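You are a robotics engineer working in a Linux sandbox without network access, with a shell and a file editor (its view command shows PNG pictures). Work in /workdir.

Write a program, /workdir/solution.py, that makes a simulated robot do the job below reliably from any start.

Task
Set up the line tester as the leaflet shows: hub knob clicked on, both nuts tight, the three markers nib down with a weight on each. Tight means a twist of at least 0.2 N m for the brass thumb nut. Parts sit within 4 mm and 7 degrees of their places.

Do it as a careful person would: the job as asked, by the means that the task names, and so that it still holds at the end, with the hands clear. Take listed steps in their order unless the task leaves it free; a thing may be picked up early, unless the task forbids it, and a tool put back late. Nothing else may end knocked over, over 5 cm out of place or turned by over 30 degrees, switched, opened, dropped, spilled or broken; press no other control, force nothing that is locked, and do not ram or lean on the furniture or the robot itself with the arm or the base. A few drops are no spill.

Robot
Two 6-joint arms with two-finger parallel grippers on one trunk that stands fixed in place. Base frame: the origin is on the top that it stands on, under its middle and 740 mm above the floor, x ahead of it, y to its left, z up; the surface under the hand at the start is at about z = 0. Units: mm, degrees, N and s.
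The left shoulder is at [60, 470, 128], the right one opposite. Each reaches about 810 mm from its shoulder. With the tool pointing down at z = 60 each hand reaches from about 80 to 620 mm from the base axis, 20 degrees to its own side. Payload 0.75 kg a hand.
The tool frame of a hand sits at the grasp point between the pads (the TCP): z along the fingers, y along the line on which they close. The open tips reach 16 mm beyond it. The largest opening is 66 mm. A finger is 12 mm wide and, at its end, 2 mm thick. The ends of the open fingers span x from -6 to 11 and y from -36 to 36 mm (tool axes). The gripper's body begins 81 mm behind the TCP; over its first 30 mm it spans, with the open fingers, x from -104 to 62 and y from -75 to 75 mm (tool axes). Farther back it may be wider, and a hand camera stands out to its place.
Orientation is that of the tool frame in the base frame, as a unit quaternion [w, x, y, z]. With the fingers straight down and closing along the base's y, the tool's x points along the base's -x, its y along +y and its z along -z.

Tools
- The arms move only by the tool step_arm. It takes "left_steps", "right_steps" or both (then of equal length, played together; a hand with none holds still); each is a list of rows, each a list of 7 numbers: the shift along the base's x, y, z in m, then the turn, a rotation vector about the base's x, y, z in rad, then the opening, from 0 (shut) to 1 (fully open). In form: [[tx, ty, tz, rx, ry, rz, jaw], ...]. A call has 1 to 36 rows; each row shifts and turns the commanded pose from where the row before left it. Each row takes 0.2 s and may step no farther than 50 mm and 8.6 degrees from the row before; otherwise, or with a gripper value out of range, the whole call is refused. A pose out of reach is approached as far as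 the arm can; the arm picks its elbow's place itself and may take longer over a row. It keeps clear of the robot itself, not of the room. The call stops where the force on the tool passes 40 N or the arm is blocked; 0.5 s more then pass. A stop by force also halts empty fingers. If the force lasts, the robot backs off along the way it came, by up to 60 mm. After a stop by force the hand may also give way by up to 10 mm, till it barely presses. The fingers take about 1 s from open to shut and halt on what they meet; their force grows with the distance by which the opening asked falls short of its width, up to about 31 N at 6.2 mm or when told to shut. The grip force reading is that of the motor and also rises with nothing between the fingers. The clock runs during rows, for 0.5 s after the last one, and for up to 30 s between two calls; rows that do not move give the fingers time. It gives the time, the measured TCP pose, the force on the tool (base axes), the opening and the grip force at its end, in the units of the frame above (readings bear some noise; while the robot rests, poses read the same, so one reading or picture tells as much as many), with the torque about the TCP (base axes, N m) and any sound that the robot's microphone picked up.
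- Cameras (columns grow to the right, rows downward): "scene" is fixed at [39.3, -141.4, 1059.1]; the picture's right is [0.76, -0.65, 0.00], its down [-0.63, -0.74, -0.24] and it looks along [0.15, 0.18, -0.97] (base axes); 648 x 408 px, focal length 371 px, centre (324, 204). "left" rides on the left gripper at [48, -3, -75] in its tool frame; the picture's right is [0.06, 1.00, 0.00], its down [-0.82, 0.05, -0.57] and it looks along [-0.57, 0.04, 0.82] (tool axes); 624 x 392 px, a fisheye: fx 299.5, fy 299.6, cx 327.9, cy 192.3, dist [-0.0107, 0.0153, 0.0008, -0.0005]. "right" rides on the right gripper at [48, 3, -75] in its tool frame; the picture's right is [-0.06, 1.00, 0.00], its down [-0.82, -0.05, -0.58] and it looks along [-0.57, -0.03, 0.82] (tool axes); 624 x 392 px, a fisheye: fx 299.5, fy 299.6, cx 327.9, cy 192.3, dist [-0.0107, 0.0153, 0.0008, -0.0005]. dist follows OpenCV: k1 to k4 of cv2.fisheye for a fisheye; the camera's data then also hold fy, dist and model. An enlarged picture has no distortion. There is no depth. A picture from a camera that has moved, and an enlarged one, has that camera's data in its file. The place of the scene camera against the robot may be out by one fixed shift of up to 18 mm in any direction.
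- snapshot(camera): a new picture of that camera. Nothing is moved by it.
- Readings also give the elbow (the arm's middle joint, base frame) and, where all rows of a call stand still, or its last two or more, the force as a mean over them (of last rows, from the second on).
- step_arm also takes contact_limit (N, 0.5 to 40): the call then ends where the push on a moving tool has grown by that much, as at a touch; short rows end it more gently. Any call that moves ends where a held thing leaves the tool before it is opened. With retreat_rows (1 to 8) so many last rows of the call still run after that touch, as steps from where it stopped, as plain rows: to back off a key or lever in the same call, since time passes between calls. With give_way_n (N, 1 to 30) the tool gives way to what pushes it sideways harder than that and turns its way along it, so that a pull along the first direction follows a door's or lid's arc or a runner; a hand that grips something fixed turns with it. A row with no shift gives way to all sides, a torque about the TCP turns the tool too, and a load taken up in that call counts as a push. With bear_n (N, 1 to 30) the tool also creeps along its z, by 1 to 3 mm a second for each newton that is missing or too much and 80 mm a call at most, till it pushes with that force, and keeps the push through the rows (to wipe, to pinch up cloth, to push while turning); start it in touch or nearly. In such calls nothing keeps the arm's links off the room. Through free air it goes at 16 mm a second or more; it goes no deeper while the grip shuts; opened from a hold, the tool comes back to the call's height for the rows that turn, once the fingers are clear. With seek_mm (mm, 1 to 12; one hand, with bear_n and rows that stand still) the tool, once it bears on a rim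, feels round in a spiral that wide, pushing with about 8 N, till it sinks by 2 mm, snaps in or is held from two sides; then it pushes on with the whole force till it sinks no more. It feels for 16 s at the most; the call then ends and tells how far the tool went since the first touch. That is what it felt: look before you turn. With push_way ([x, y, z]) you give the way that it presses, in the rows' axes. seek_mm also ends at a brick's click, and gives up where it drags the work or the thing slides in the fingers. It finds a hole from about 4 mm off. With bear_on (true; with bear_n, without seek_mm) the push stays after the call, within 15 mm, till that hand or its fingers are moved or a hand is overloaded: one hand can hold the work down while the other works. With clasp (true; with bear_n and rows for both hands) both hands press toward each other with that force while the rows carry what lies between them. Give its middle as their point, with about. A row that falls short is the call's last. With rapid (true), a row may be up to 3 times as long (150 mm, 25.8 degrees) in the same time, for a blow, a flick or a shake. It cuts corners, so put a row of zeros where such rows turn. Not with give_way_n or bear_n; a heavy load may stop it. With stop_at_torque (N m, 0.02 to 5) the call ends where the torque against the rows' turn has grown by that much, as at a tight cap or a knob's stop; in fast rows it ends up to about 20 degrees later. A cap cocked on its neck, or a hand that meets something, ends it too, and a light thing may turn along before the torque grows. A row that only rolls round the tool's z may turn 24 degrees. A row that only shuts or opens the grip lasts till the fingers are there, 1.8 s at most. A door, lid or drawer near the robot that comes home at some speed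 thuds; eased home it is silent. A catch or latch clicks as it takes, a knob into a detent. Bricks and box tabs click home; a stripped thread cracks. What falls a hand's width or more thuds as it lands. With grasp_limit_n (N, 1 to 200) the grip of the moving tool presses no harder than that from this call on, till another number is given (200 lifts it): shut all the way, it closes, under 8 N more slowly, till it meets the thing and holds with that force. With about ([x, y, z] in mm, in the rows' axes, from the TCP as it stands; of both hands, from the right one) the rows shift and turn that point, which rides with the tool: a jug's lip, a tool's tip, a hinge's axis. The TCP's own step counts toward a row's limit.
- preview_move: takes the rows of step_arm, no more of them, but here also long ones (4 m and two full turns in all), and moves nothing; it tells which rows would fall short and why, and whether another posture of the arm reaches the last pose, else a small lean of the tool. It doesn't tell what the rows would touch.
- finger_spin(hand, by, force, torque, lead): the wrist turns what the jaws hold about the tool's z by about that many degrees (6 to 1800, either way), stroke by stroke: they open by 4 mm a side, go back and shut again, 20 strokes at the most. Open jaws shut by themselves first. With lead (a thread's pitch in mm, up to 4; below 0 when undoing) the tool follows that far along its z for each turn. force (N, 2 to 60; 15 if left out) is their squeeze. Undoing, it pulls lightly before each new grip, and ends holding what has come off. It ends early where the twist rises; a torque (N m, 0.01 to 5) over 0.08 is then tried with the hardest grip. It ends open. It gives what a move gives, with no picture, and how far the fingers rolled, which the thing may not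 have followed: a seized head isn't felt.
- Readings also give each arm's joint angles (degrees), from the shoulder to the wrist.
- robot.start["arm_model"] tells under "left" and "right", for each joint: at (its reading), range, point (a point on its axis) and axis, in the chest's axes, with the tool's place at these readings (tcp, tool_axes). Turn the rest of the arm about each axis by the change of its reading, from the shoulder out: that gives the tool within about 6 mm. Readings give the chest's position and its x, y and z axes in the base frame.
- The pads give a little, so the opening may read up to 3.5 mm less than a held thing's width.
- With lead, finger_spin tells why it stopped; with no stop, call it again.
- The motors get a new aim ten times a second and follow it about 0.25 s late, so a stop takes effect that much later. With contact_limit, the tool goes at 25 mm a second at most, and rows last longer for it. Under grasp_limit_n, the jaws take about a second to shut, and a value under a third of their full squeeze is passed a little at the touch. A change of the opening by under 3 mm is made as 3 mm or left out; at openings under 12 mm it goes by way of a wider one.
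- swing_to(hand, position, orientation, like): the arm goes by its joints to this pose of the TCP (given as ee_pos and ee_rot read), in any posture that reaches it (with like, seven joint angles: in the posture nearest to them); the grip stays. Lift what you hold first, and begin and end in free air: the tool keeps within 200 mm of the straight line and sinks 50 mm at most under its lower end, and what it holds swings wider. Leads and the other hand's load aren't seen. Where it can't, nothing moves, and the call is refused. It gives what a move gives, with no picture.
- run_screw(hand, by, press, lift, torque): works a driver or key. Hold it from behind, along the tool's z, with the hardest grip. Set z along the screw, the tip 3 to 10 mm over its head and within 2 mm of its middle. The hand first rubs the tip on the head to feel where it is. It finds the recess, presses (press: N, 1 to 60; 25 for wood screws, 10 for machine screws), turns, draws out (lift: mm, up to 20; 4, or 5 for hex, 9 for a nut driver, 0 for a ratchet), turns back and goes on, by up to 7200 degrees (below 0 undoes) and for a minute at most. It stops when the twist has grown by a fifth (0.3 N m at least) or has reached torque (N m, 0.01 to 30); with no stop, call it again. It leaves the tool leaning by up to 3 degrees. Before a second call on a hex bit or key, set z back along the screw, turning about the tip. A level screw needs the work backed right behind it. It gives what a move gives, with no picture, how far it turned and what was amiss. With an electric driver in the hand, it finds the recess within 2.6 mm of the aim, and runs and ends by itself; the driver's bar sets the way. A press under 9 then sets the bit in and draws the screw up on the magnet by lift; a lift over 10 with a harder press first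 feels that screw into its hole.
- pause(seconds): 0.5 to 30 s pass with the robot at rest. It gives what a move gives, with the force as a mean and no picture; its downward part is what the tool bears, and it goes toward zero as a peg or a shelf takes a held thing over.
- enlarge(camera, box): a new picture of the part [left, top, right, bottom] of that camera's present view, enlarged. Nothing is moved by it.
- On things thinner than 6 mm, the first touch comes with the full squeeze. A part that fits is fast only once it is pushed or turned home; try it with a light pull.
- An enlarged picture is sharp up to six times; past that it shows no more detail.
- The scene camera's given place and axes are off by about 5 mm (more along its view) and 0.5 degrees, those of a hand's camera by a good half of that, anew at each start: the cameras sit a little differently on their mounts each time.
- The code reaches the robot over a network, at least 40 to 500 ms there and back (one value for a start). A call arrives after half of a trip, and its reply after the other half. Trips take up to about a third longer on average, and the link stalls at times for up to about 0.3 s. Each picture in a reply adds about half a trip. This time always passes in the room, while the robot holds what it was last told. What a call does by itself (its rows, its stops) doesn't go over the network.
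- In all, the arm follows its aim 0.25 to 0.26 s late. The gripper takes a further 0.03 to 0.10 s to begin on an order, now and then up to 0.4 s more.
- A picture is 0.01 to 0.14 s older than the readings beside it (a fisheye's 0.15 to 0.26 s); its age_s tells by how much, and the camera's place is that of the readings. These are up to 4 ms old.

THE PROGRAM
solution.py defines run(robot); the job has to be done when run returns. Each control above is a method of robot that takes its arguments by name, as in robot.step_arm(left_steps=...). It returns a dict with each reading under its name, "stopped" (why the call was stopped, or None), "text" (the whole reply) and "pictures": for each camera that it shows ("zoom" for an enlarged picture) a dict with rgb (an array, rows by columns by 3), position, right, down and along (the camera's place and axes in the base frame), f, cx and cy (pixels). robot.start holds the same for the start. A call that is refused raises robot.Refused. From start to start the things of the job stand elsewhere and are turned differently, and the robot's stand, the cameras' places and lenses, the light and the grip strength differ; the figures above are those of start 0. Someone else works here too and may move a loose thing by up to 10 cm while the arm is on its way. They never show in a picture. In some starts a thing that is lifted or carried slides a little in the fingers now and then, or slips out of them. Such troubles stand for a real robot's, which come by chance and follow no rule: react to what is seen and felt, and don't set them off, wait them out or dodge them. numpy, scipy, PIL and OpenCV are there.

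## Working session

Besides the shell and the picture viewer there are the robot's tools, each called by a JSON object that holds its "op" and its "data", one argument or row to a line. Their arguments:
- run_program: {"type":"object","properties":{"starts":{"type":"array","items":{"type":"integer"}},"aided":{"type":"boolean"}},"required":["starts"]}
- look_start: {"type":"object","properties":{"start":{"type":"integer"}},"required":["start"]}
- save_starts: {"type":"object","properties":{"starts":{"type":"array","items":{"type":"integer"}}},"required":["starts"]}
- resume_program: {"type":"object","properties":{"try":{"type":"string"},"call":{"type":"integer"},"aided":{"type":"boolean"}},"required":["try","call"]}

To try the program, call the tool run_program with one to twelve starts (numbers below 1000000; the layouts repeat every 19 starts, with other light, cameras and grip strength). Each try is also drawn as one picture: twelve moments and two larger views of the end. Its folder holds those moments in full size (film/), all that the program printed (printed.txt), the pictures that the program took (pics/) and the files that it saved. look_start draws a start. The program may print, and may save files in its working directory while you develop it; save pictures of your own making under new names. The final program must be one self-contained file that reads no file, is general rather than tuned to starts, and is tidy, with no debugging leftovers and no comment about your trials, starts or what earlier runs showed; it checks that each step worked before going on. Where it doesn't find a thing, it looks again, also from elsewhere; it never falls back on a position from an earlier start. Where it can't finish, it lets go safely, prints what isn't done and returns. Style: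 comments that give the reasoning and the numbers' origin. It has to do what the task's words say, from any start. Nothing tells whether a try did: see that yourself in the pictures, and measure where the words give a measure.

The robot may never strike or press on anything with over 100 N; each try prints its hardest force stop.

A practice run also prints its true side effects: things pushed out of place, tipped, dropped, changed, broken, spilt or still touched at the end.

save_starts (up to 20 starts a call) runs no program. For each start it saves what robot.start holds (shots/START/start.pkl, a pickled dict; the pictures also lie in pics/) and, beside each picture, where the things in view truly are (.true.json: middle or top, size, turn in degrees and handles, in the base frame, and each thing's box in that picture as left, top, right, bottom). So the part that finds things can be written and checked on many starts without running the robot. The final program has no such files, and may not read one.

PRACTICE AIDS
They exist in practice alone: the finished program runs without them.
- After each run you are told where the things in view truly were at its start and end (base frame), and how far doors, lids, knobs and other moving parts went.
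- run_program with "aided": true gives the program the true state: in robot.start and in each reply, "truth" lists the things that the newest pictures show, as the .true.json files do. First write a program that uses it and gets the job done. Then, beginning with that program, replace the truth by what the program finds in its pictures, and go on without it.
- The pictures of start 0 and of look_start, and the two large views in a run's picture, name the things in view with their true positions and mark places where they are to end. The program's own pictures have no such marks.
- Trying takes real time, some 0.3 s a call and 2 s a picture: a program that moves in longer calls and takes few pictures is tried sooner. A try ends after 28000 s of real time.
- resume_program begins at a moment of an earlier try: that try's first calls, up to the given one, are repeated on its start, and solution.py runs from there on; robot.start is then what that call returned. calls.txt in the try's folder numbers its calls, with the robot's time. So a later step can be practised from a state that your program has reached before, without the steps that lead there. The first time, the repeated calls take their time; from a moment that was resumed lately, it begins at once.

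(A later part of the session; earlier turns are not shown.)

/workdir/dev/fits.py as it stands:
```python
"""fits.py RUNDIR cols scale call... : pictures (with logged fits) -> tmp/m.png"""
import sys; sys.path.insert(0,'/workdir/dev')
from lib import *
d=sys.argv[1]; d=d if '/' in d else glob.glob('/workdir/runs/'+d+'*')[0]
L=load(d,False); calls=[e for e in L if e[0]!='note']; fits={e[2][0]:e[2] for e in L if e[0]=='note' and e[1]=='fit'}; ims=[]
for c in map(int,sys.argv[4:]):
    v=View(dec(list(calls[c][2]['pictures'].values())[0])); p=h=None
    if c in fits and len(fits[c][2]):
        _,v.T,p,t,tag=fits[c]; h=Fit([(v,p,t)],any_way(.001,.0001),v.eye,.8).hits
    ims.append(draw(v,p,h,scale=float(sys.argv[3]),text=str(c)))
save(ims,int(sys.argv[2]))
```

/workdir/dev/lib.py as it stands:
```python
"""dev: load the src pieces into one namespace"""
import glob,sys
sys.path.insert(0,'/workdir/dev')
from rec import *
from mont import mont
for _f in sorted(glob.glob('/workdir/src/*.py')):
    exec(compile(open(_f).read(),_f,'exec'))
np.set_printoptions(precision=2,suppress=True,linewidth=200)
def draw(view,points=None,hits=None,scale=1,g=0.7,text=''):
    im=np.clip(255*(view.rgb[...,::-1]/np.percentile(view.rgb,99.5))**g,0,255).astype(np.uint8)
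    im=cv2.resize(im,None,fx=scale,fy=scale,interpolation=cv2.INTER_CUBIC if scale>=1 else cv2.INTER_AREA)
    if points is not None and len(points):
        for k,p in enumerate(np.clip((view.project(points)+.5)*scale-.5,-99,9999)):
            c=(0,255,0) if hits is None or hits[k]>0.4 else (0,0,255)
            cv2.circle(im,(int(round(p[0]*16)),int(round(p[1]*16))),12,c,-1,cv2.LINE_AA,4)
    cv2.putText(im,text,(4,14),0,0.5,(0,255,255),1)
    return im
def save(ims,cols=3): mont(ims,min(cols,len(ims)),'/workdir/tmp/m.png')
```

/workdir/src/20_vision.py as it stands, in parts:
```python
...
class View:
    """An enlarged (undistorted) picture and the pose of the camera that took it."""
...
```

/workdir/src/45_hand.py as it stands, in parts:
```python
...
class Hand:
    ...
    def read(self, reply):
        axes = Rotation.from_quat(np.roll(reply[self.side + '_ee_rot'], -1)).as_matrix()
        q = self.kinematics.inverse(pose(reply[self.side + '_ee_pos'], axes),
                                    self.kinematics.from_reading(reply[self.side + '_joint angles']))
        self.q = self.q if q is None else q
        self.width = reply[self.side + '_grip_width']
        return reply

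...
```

```bash
cd /workdir && python dev/fits.py 009 4 0.62 103 125 160 164 177 180 183 171
```

```text
Traceback (most recent call last):
  File "/workdir/dev/fits.py", line 7, in <module>
    v=View(dec(list(calls[c][2]['pictures'].values())[0])); p=h=None
               ~~~~~~~~~~~~~~~~~~~~~~~~~~~~~~~~~~~~~~^^^
IndexError: list index out of range
```

View /workdir/tmp/m.png

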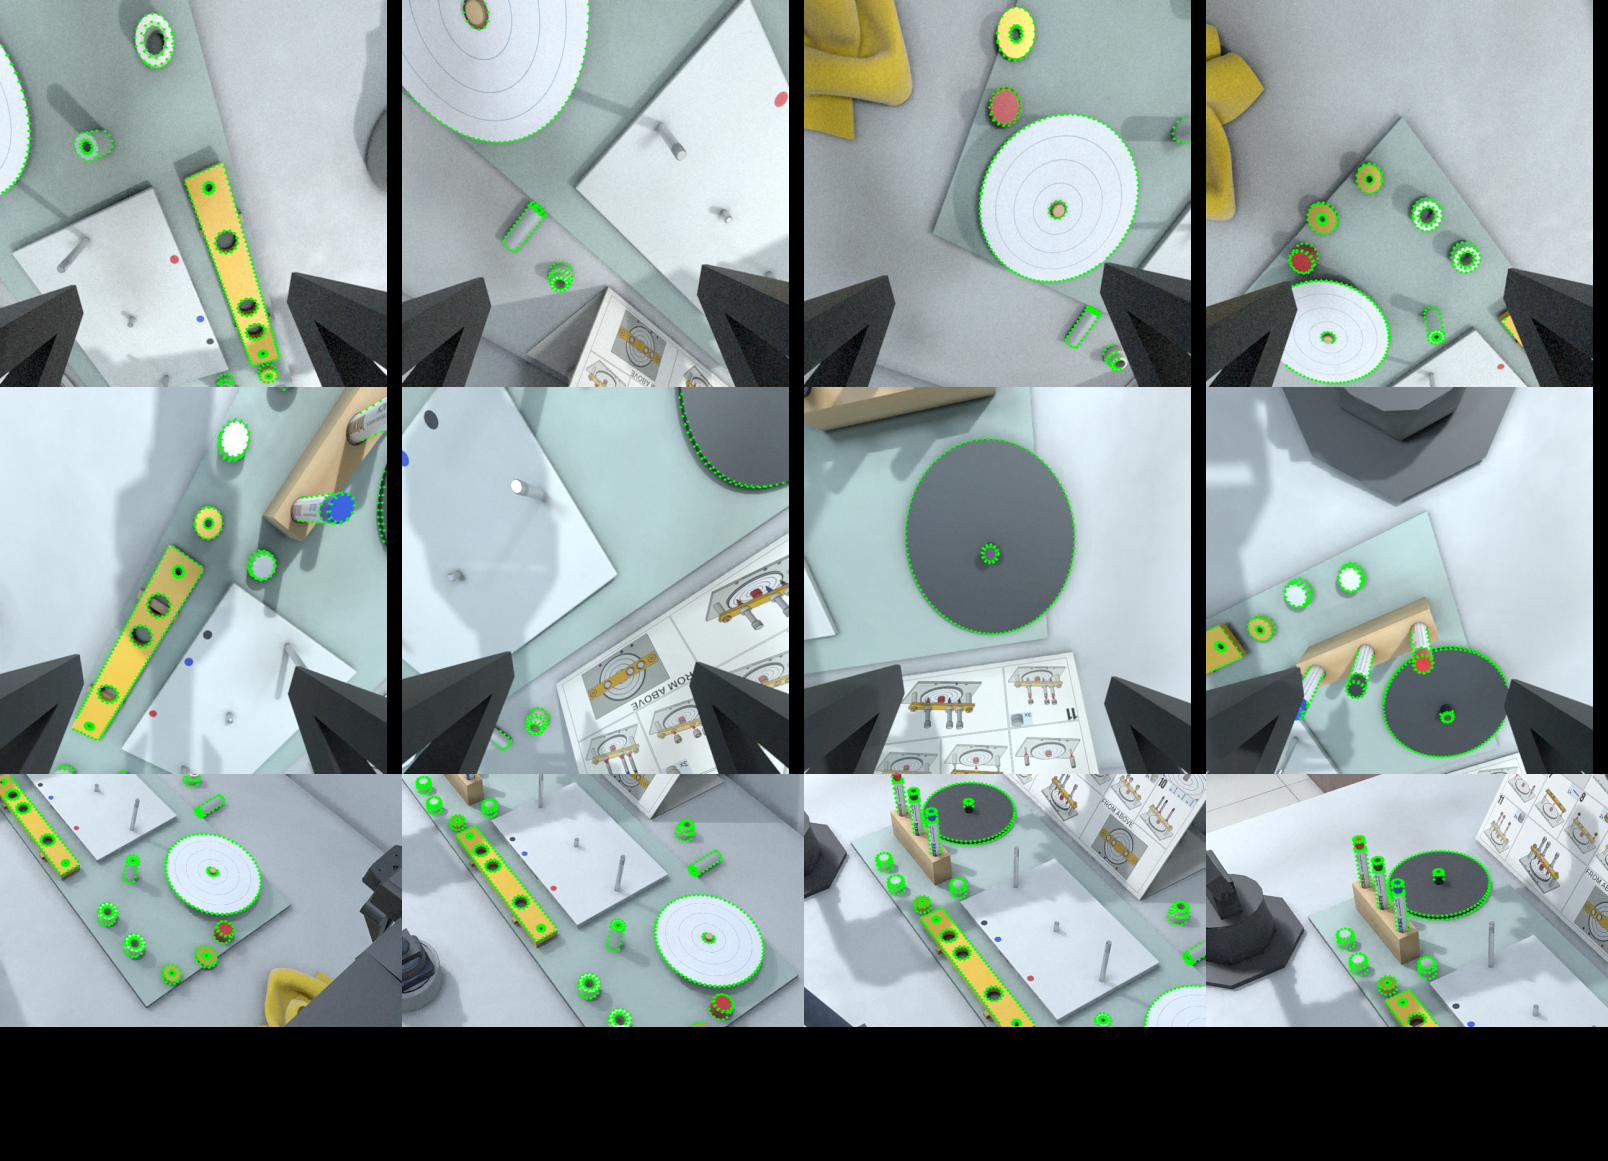

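```bash
cd /workdir && python - <<'E'
p='dev/fits.py'; s=open(p).read()
s=s.replace("    v=View(","    while not calls[c][2]['pictures']: c-=1\n    v=View(").replace("d=sys.argv[1];","import os; os.system('rm -f /workdir/tmp/m.png'); d=sys.argv[1];")
open(p,'w').write(s)
E
grep -A12 "^ 171" runs/009_start5/trace.txt | grep reg;  python dev/fits.py 009 4 0.62 103 125 160 164 175 179 183 171
```

```text
 173  454     reg (0.96, 50) [0.6 0.5 -3.5] [-0.1 0.1 -0.1]
 177  463     reg (0.85, 80) [9.3 0.9 -5.7] [-0.9 -0.0 -0.2]
 182  475     reg None [-0.0 -0.0 -0.0] [0.0 0.0 0.0]
```

View /workdir/tmp/m.png

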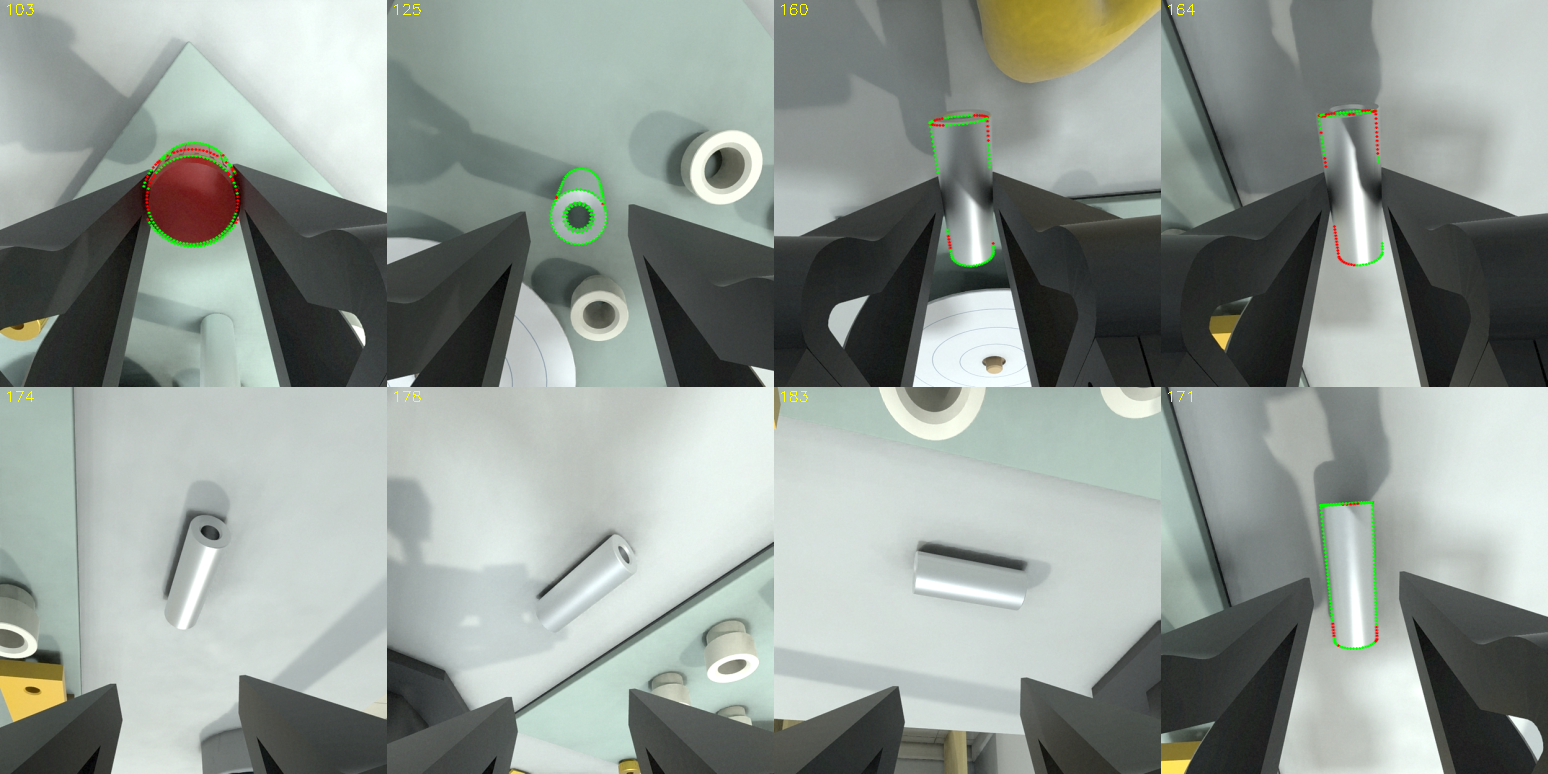

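```bash
cd /workdir && ls && wc -l src/*.py dev/*.py
```

```text
dev
pics
runs
shots
solution.py
src
start0
tmp
  261 src/10_geometry.py
  193 src/20_vision.py
   70 src/30_kit.py
  143 src/40_arm.py
  221 src/45_hand.py
  111 src/48_search.py
  293 src/50_bench.py
  100 src/60_plan.py
  153 src/70_job.py
   34 dev/ba.py
   15 dev/crops.py
   12 dev/fits.py
   73 dev/instr.py
   30 dev/kin0.py
   18 dev/lib.py
   17 dev/mont.py
   16 dev/mytrace.py
   38 dev/offline.py
   39 dev/rec.py
   11 dev/show.py
 1848 total
```

```bash
cd /workdir && cat src/10_geometry.py src/20_vision.py
```

```text
import copy
import functools
import itertools

import cv2
import numpy as np
from scipy import ndimage
from scipy.spatial import ConvexHull
from scipy.spatial.transform import Rotation

# ---------------------------------------------------------------------------
# Poses and shapes. Lengths are in mm, angles in radians; a pose is a 4 x 4 matrix.
# ---------------------------------------------------------------------------

DEG = np.pi / 180
X, Y, Z = np.eye(3)


def unit(v):
    return v / (np.linalg.norm(v, axis=-1, keepdims=True) + 1e-12)


def length(v):
    return float(np.linalg.norm(v))


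def rot(vector):
    return cv2.Rodrigues(np.asarray(vector, float))[0]


def ry(a):
    c, s = np.cos(a), np.sin(a)
    return np.array([[c, 0, s], [0, 1, 0], [-s, 0, c]])


def rz(a):
    c, s = np.cos(a), np.sin(a)
    return np.array([[c, -s, 0], [s, c, 0], [0, 0, 1]])


def rotvec(matrix):
    return Rotation.from_matrix(matrix).as_rotvec()


def pose(position=(0, 0, 0), axes=None):
    T = np.eye(4)
    T[:3, 3] = position
    if axes is not None:
        T[:3, :3] = axes
    return T


def shift(x=0, y=0, z=0):
    return pose((x, y, z))


def turn(vector):
    return pose(axes=rot(vector))


def inv(T):
    return pose(-T[:3, :3].T @ T[:3, 3], T[:3, :3].T)


def apply(T, points):
    return np.asarray(points, float) @ T[:3, :3].T + T[:3, 3]


def twist(motion, about):
    """The rigid motion that turns by motion[3:] about a point and shifts by motion[:3]."""
    R = rot(motion[3:])
    return pose(about + motion[:3] - R @ about, R)


def difference(A, B):
    """Shift and rotation vector that lead from pose B to pose A."""
    return np.r_[A[:3, 3] - B[:3, 3], rotvec(A[:3, :3] @ B[:3, :3].T)]


def between(A, B, share):
    return twist(difference(B, A) * share, A[:3, 3]) @ A


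def angle(a, b):
    return float(np.arccos(np.clip(unit(a) @ unit(b), -1, 1)))


def align(a, b):
    """The least rotation that takes direction a to direction b."""
    axis = np.cross(a, b)
    if length(axis) < 1e-9:
        axis = np.cross(a, X if abs(a[0]) < 0.9 else Y)
    return rot(unit(axis) * angle(a, b))


def circle(radius, z, count, at=(0, 0)):
    """Points and tangents of a level circle."""
    a = (np.arange(count) + 0.5) * 2 * np.pi / count
    c, s = np.cos(a), np.sin(a)
    return np.c_[at[0] + radius * c, at[1] + radius * s, np.full(count, z)], np.c_[-s, c, 0 * a]


def line(a, b, step):
    """Points and tangents of a straight edge, without its very ends."""
    count = int(np.clip(length(b - a) / step, 1, 70))
    share = (np.arange(count)[:, None] + 0.7) / (count + 0.4)
    return a + share * (b - a), np.tile(unit(b - a), (count, 1))


def ring_count(radius, step):
    return int(np.clip(2 * np.pi * radius / step, 12, 120))


class Box:
    def __init__(self, low, high, seen=True):
        self.low, self.high, self.seen = np.array(low, float), np.array(high, float), seen
        self.hulls = [np.array(list(itertools.product(*zip(low, high))), float)]

    def edges(self, eye, step):
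        """The rim of the top face; the foot lies in its own shadow and is left out."""
        if not self.seen:
            return []
        (x0, y0, _), (x1, y1, z) = self.low, self.high
        corners = np.array([[x0, y0, z], [x1, y0, z], [x1, y1, z], [x0, y1, z]])
        return [line(corners[k - 1], corners[k], step) for k in range(4)]

    def distance(self, points):
        beyond = np.maximum(self.low - points, points - self.high)
        return np.linalg.norm(np.maximum(beyond, 0), axis=1) + np.minimum(beyond.max(1), 0)


class Drum:
    """An upright cylinder whose rims may be bevelled."""

    def __init__(self, radius, foot, top, bevel=(0, 0), at=(0, 0), seen=True, foot_seen=True):
        self.radius, self.foot, self.top, self.bevel = radius, foot, top, bevel
        self.at, self.seen, self.foot_seen = np.array(at, float), seen, foot_seen
        self.hulls = [np.vstack([circle(radius - 0.1, z, 14, at)[0]
                                 for z in (foot + bevel[0], top - bevel[1])])]

    def edges(self, eye, step):
        """Rims that border a face turned to the eye, and the two lines of the outline."""
        if not self.seen:
            return []
        r, found = self.radius, []
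        ends = [(self.top, 1, self.bevel[1])] + [(self.foot, -1, self.bevel[0])] * self.foot_seen
        for z, up, bevel in ends:
            rims = [(r, z, (0, up), (1, 0))] if not bevel else [
                (r - bevel, z, (0, up), (1, up)), (r, z - up * bevel, (1, up), (1, 0))]
            for radius, height, *normals in rims:
                points, tangents = circle(radius, height, ring_count(radius, step), self.at)
                sight = eye - points
                outward = sight[:, 0] * tangents[:, 1] - sight[:, 1] * tangents[:, 0]
                shown = np.any([a * outward + b * sight[:, 2] > 0 for a, b in normals], axis=0)
                found.append((points[shown], tangents[shown]))
        toward = eye[:2] - self.at
        if length(toward) > 1.1 * r:
            for side in (-1, 1):
                a = np.arctan2(toward[1], toward[0]) + side * np.arccos(r / length(toward))
                xy = self.at + r * np.array([np.cos(a), np.sin(a)])
                found.append(line(np.r_[xy, self.foot + self.bevel[0]], np.r_[xy, self.top - self.bevel[1]],
                                  step * length(eye - np.r_[xy, self.top]) / length(toward)))
        return found

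    def distance(self, points):
        out = np.hypot(*(points[:, :2] - self.at).T) - self.radius
        over = np.maximum(self.foot - points[:, 2], points[:, 2] - self.top)
        return np.hypot(np.maximum(out, 0), np.maximum(over, 0)) + np.minimum(np.maximum(out, over), 0)


class Hull:
    """A convex solid that is only ever in the way: its edges are not looked for."""

    def __init__(self, corners):
        self.hulls = [np.array(corners, float)]
        self.faces = ConvexHull(self.hulls[0]).equations

    def edges(self, eye, step):
        return []

    def distance(self, points):
        return (points @ self.faces[:, :3].T + self.faces[:, 3]).max(1)


class Mark:
    """A circle on a face that looks up (1) or down (-1): a hole's mouth, or a printed dot."""

    hulls = []

    def __init__(self, radius, z, up=1, bevel=0, at=(0, 0)):
        self.radius, self.z, self.up, self.bevel, self.at = radius, z, up, bevel, np.array(at, float)

    def edges(self, eye, step):
        steep = unit(eye - np.r_[self.at, self.z])[2] * self.up
        count = ring_count(self.radius, step)
        found = [circle(self.radius + self.bevel, self.z, count, self.at)] if steep > 0.15 else []
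        # The inner rim of a 45 degree bevel shows all round only from more than 45 degrees.
        if self.bevel and steep > 0.72:
            found.append(circle(self.radius, self.z - self.up * self.bevel, count, self.at))
        return found


class Body:
    """A rigid thing: its shapes in its own frame, and where it is believed to be."""

    def __init__(self, shapes, T=None):
        self.shapes, self.T = shapes, np.eye(4) if T is None else T
        self.solids = [shape for shape in shapes if shape.hulls]
        self.planes = [np.unique(ConvexHull(shape.hulls[0]).equations.round(5), axis=0) for shape in self.solids]
        self.corners = np.vstack([shape.hulls[0] for shape in self.solids])
        self.middle = (self.corners.min(0) + self.corners.max(0)) / 2
        self.size = np.linalg.norm(self.corners - self.middle, axis=1).max()

    @property
    def centre(self):
        return apply(self.T, self.middle)

    def at(self, T):
        """The same thing in another place."""
        twin = copy.copy(self)
        twin.T = T
        return twin

    def edges(self, eye, apart):
        """Points on the edges that face the eye, a given angle apart, and their tangents."""
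        eye = apply(inv(self.T), eye)
        step = max(length(eye - self.middle), 60) * apart
        points, tangents = [np.zeros((0, 3))], [np.zeros((0, 3))]
        for shape in self.shapes:
            found = shape.edges(eye, step)
            if found:
                p, t = map(np.vstack, zip(*found))
                free = np.ones(len(p), bool)
                for solid, planes in zip(self.solids, self.planes):
                    if solid is not shape:
                        free &= ~blocked(planes, p, eye, 0.3 if shape.hulls else 3)
                points.append(p[free])
                tangents.append(t[free])
        return apply(self.T, np.vstack(points)), np.vstack(tangents) @ self.T[:3, :3].T

    def hides(self, points, eye, margin=0):
        back = inv(self.T)
        points, eye = apply(back, points), apply(back, eye)
        return np.any([blocked(planes - [0, 0, 0, margin], points, eye, 2 + 2 * margin)
                       for planes in self.planes], axis=0)

    def distance(self, points):
        local = apply(inv(self.T), points)
        return np.min([shape.distance(local) for shape in self.solids], axis=0)


def blocked(planes, points, eye, skip):
    """Whether a convex solid stands between each point and the eye, the first mm left aside."""
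    sight = eye - points
    reach = np.linalg.norm(sight, axis=1)
    slope = (sight / reach[:, None]) @ planes[:, :3].T
    slope[np.abs(slope) < 1e-9] = 1e-9
    cut = -(points @ planes[:, :3].T + planes[:, 3]) / slope
    enters = np.where(slope < 0, cut, skip).max(1, initial=skip)
    leaves = np.minimum(np.where(slope > 0, cut, 1e9).min(1, initial=1e9), reach)
    return leaves > enters + 0.2
# ---------------------------------------------------------------------------
# Seeing: the known shapes are laid over the edges in a picture.
# ---------------------------------------------------------------------------

class View:
    """An enlarged (undistorted) picture and the pose of the camera that took it."""

    def __init__(self, picture):
        self.rgb = np.asarray(picture['rgb'], np.float32)
        # The square root evens out the contrast of dark and bright things.
        self.tone = cv2.GaussianBlur(np.sqrt(self.rgb / np.percentile(self.rgb, 70)) * 100, (0, 0), 0.6)
        self.tone = self.tone.astype(np.float32)
        axes = np.c_[picture['right'], picture['down'], picture['along']]
        self.T = pose(picture['position'], rot(rotvec(axes)))
        self.f = picture['f']
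        self.centre = np.array([picture['cx'], picture['cy']]) - 0.5
        self.size = np.array(self.rgb.shape[1::-1])
        self.grain = max(0.12, float(np.median(np.abs(self.tone[:, 2:] - self.tone[:, :-2]))) / 2)
        self.screens = []  # parts of the robot that are in this picture

    @property
    def eye(self):
        return self.T[:3, 3]

    def project(self, points):
        local = (points - self.eye) @ self.T[:3, :3]
        return self.f * local[..., :2] / np.maximum(local[..., 2:], 1e-3) + self.centre

    def ray(self, pixels):
        flat = (np.asarray(pixels, float) - self.centre) / self.f
        return unit(np.concatenate([flat, np.ones_like(flat[..., :1])], -1) @ self.T[:3, :3].T)

    def inside(self, pixels, border=3):
        return np.all((pixels > border) & (pixels < self.size - 1 - border), axis=-1)

    def shows(self, points, others=(), margin=0.0, border=3):
        """Which points are in the picture, and not behind the robot or other things."""
        shown = self.inside(self.project(points), border)
        for body in [*self.screens, *others]:
            index = np.flatnonzero(shown)
            rays, middle = unit(points[index] - self.eye), body.centre - self.eye
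            index = index[np.linalg.norm(np.cross(rays, middle), axis=1) < body.size + margin]
            if len(index):
                shown[index] = ~body.hides(points[index], self.eye, margin)
        return shown

    def normals(self, points, tangents):
        pixels = self.project(points)
        along = unit(self.project(points + 0.1 * tangents) - pixels)
        return pixels, along[..., ::-1] * [1, -1]

    def colour(self, points):
        """The name of the colour at these points. The bench is near grey, which takes out the cast."""
        neutral = np.median(self.rgb[::4, ::4], axis=(0, 1))
        red, green, blue = np.median(sample(self.rgb, self.project(points)[None])[0], axis=0) / neutral + 0.05
        if red > 1.7 * green:
            return 'red'
        return 'yellow' if red > 1.5 * blue else 'blue' if blue > 1.5 * red else 'grey'

    def contrast(self, pixels, normals, reach):
        """Strength of the colour step across each edge, at each pixel up to reach from it."""
        across = np.arange(-reach - 1, reach + 2)[None, :, None] * normals[:, None]
        along = (normals[:, ::-1] * [1, -1])[:, None]
        tone = sum(sample(self.tone, pixels[:, None] + across + k * along) for k in (-2, -1, 0, 1, 2)) / 5
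        return np.sqrt(np.mean((tone[:, 2:] - tone[:, :-2]) ** 2, axis=2)) / 2

    def edges_near(self, pixels, normals, reach):
        """Offsets (pixels) of the steps across each edge, and how sure each is (0 to 1)."""
        step = self.contrast(pixels, normals, reach + 3)
        before, here, after = step[:, 2:-4], step[:, 3:-3], step[:, 4:-2]
        peak = (here > before) & (here >= after)
        offset = np.arange(-reach, reach + 1) + np.clip(
            0.5 * (after - before) / (2 * here - before - after + 1e-6), -0.5, 0.5)
        # A true edge is sharp; shadows and shading fall off over more than three pixels.
        sharp = np.maximum(here - 0.8 * np.minimum(step[:, :-6], step[:, 6:]) - self.grain, 0)
        return offset, peak * sharp ** 2 / (sharp ** 2 + (0.35 + self.grain) ** 2)


def sample(image, pixels):
    pixels = np.clip(pixels, -9, 9999).astype(np.float32)
    return cv2.remap(image, pixels[..., 0], pixels[..., 1], cv2.INTER_LINEAR, borderMode=cv2.BORDER_REPLICATE)


def visible_edges(view, bodies, others=(), spacing=7, margin=0.0):
    points, tangents = [np.zeros((0, 3))], [np.zeros((0, 3))]
    for body in bodies:
        p, t = body.edges(view.eye, spacing / view.f)
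        shown = view.shows(p, [b for b in (*bodies, *others) if b is not body], margin)
        points.append(p[shown])
        tangents.append(t[shown])
    return np.vstack(points), np.vstack(tangents)


class Fit:
    """The rigid motion that lays edges onto pictures.

    sights: (view, points, tangents) for each picture. freedom: one row (shift, turn about the
    point) for each way in which they may move, as long as the expected error. Every step near an
    edge draws on it, weighted by a bell whose width shrinks from blur to one pixel.
    """

    def __init__(self, sights, freedom, about, blur=4.0):
        freedom = np.array(freedom, float).reshape(-1, 6)
        sights = [sight for sight in sights if len(sight[1])]
        self.amount, self.count = np.zeros(len(freedom)), sum(len(s[1]) for s in sights)
        self.motion, self.share, self.hits = np.eye(4), 0.0, np.zeros(0)
        information = np.eye(len(freedom))
        while sights:
            rates, offsets, sure = self.measure(sights, freedom, about, int(2.5 * blur) + 2)
            change = np.zeros(len(freedom))
            for _ in range(4):
                miss = offsets - (rates @ change)[:, None]
                pull = sure * np.exp(-0.5 * (miss / blur) ** 2)
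                pull /= pull.sum(1, keepdims=True) + 0.15
                # Neighbouring points err alike, so each counts as good to 1.5 bell widths only.
                weight = 1 / (1.5 * blur) ** 2
                information = weight * (rates.T * pull.sum(1)) @ rates + np.eye(len(freedom))
                change += np.linalg.solve(
                    information, weight * rates.T @ (pull * miss).sum(1) - self.amount - change)
            self.amount += change
            self.motion = twist(self.amount @ freedom, about)
            if blur <= 0.8:
                self.hits = (sure * np.exp(-0.5 * (miss / 1.1) ** 4)).max(1)
                self.share = float(self.hits.mean())
                break
            blur = max(0.8, blur * 0.62)
        self.spread = freedom.T @ np.linalg.inv(information) @ freedom  # covariance of shift and turn

    def measure(self, sights, freedom, about, reach):
        rates, offsets, sure = [], [], []
        for view, points, tangents in sights:
            moved = apply(self.motion, points)
            pixels, normals = view.normals(moved, tangents @ self.motion[:3, :3].T)
            local = (moved - view.eye) @ view.T[:3, :3]
            depth = np.maximum(local[:, 2:], 5)
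            lean = (normals * local[:, :2]).sum(1, keepdims=True) / depth
            gain = (np.c_[normals, -lean] * view.f / depth) @ view.T[:3, :3].T
            rates.append(np.c_[gain, np.cross(moved - apply(self.motion, about), gain)] @ freedom.T)
            found = view.edges_near(pixels, normals, reach)
            offsets.append(found[0])
            sure.append(found[1] * view.inside(pixels)[:, None])
        return np.vstack(rates), np.vstack(offsets), np.vstack(sure)


def freedom(shifts=(), turns=()):
    return np.array([np.r_[s, 0, 0, 0] for s in shifts] + [np.r_[0, 0, 0, t] for t in turns], float)


def any_way(mm, degrees):
    return freedom(np.eye(3) * mm, np.eye(3) * degrees * DEG)


def edge_maps(view, width):
    """For eight directions, how near each pixel is to an edge across that direction."""
    dx, dy = (cv2.Sobel(view.tone, cv2.CV_32F, *order) / 8 for order in ((1, 0), (0, 1)))
    xx, xy, yy = (cv2.GaussianBlur(m.mean(2), (0, 0), 0.7) for m in (dx * dx, dx * dy, dy * dy))
    power = np.hypot(xx - yy, 2 * xy)
    sure = power / (power + (0.6 + 2 * view.grain) ** 2)
    twice = np.arctan2(2 * xy, xx - yy)
    maps = []
    for k in range(8):
        one = (sure * np.maximum(np.cos(twice - k * np.pi / 4), 0) ** 4).astype(np.float32)
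        one = cv2.dilate(one, np.ones((2 * int(width / 2) + 1,) * 2, np.uint8))
        maps.append(cv2.GaussianBlur(one, (0, 0), max(0.4, width / 2)))
    return np.array(maps)


def direction(normals):
    return np.round(np.arctan2(normals[..., 1], normals[..., 0]) * 8 / np.pi).astype(int) % 8


def edge_scores(view, maps, pixels, normals):
    """How well edges at these pixels agree with the picture; 0 outside of it."""
    spot = np.round(np.clip(pixels, 0, view.size - 1)).astype(int)
    return maps[direction(normals), spot[..., 1], spot[..., 0]] * view.inside(pixels)


def search_turn(view, points, tangents, degrees, keep=4):
    """Turns of the scene about the camera, up to so many degrees, under which its edges fit best."""
    step = max(4.0 / view.f, degrees * DEG / 12)
    maps = edge_maps(view, step * view.f * 1.3)
    pick = np.linspace(0, len(points) - 1, min(len(points), 250)).astype(int)
    sight, normals = points[pick] - view.eye, view.normals(points[pick], tangents[pick])[1]
    fine, coarse = (np.arange(-int(degrees * DEG / s), int(degrees * DEG / s) + 1) * s for s in (step, 1.5 * step))
    grid = np.stack(np.meshgrid(coarse, fine, fine, indexing='ij'), -1)[..., ::-1]
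    grid = grid @ align(Z, unit(sight).mean(0)).T
    score = np.zeros(grid.shape[:3])
    for k, layer in enumerate(grid):
        turned = sight @ Rotation.from_rotvec(layer.reshape(-1, 3)).as_matrix().transpose(0, 2, 1)
        score[k] = edge_scores(view, maps, view.project(turned + view.eye), normals).mean(1).reshape(score.shape[1:])
    peaks = np.argwhere(score == ndimage.maximum_filter(score, 3))
    peaks = sorted(map(tuple, peaks), key=lambda index: -score[index])[:keep]
    return [twist(np.r_[0, 0, 0, grid[index]], view.eye) for index in peaks]
```

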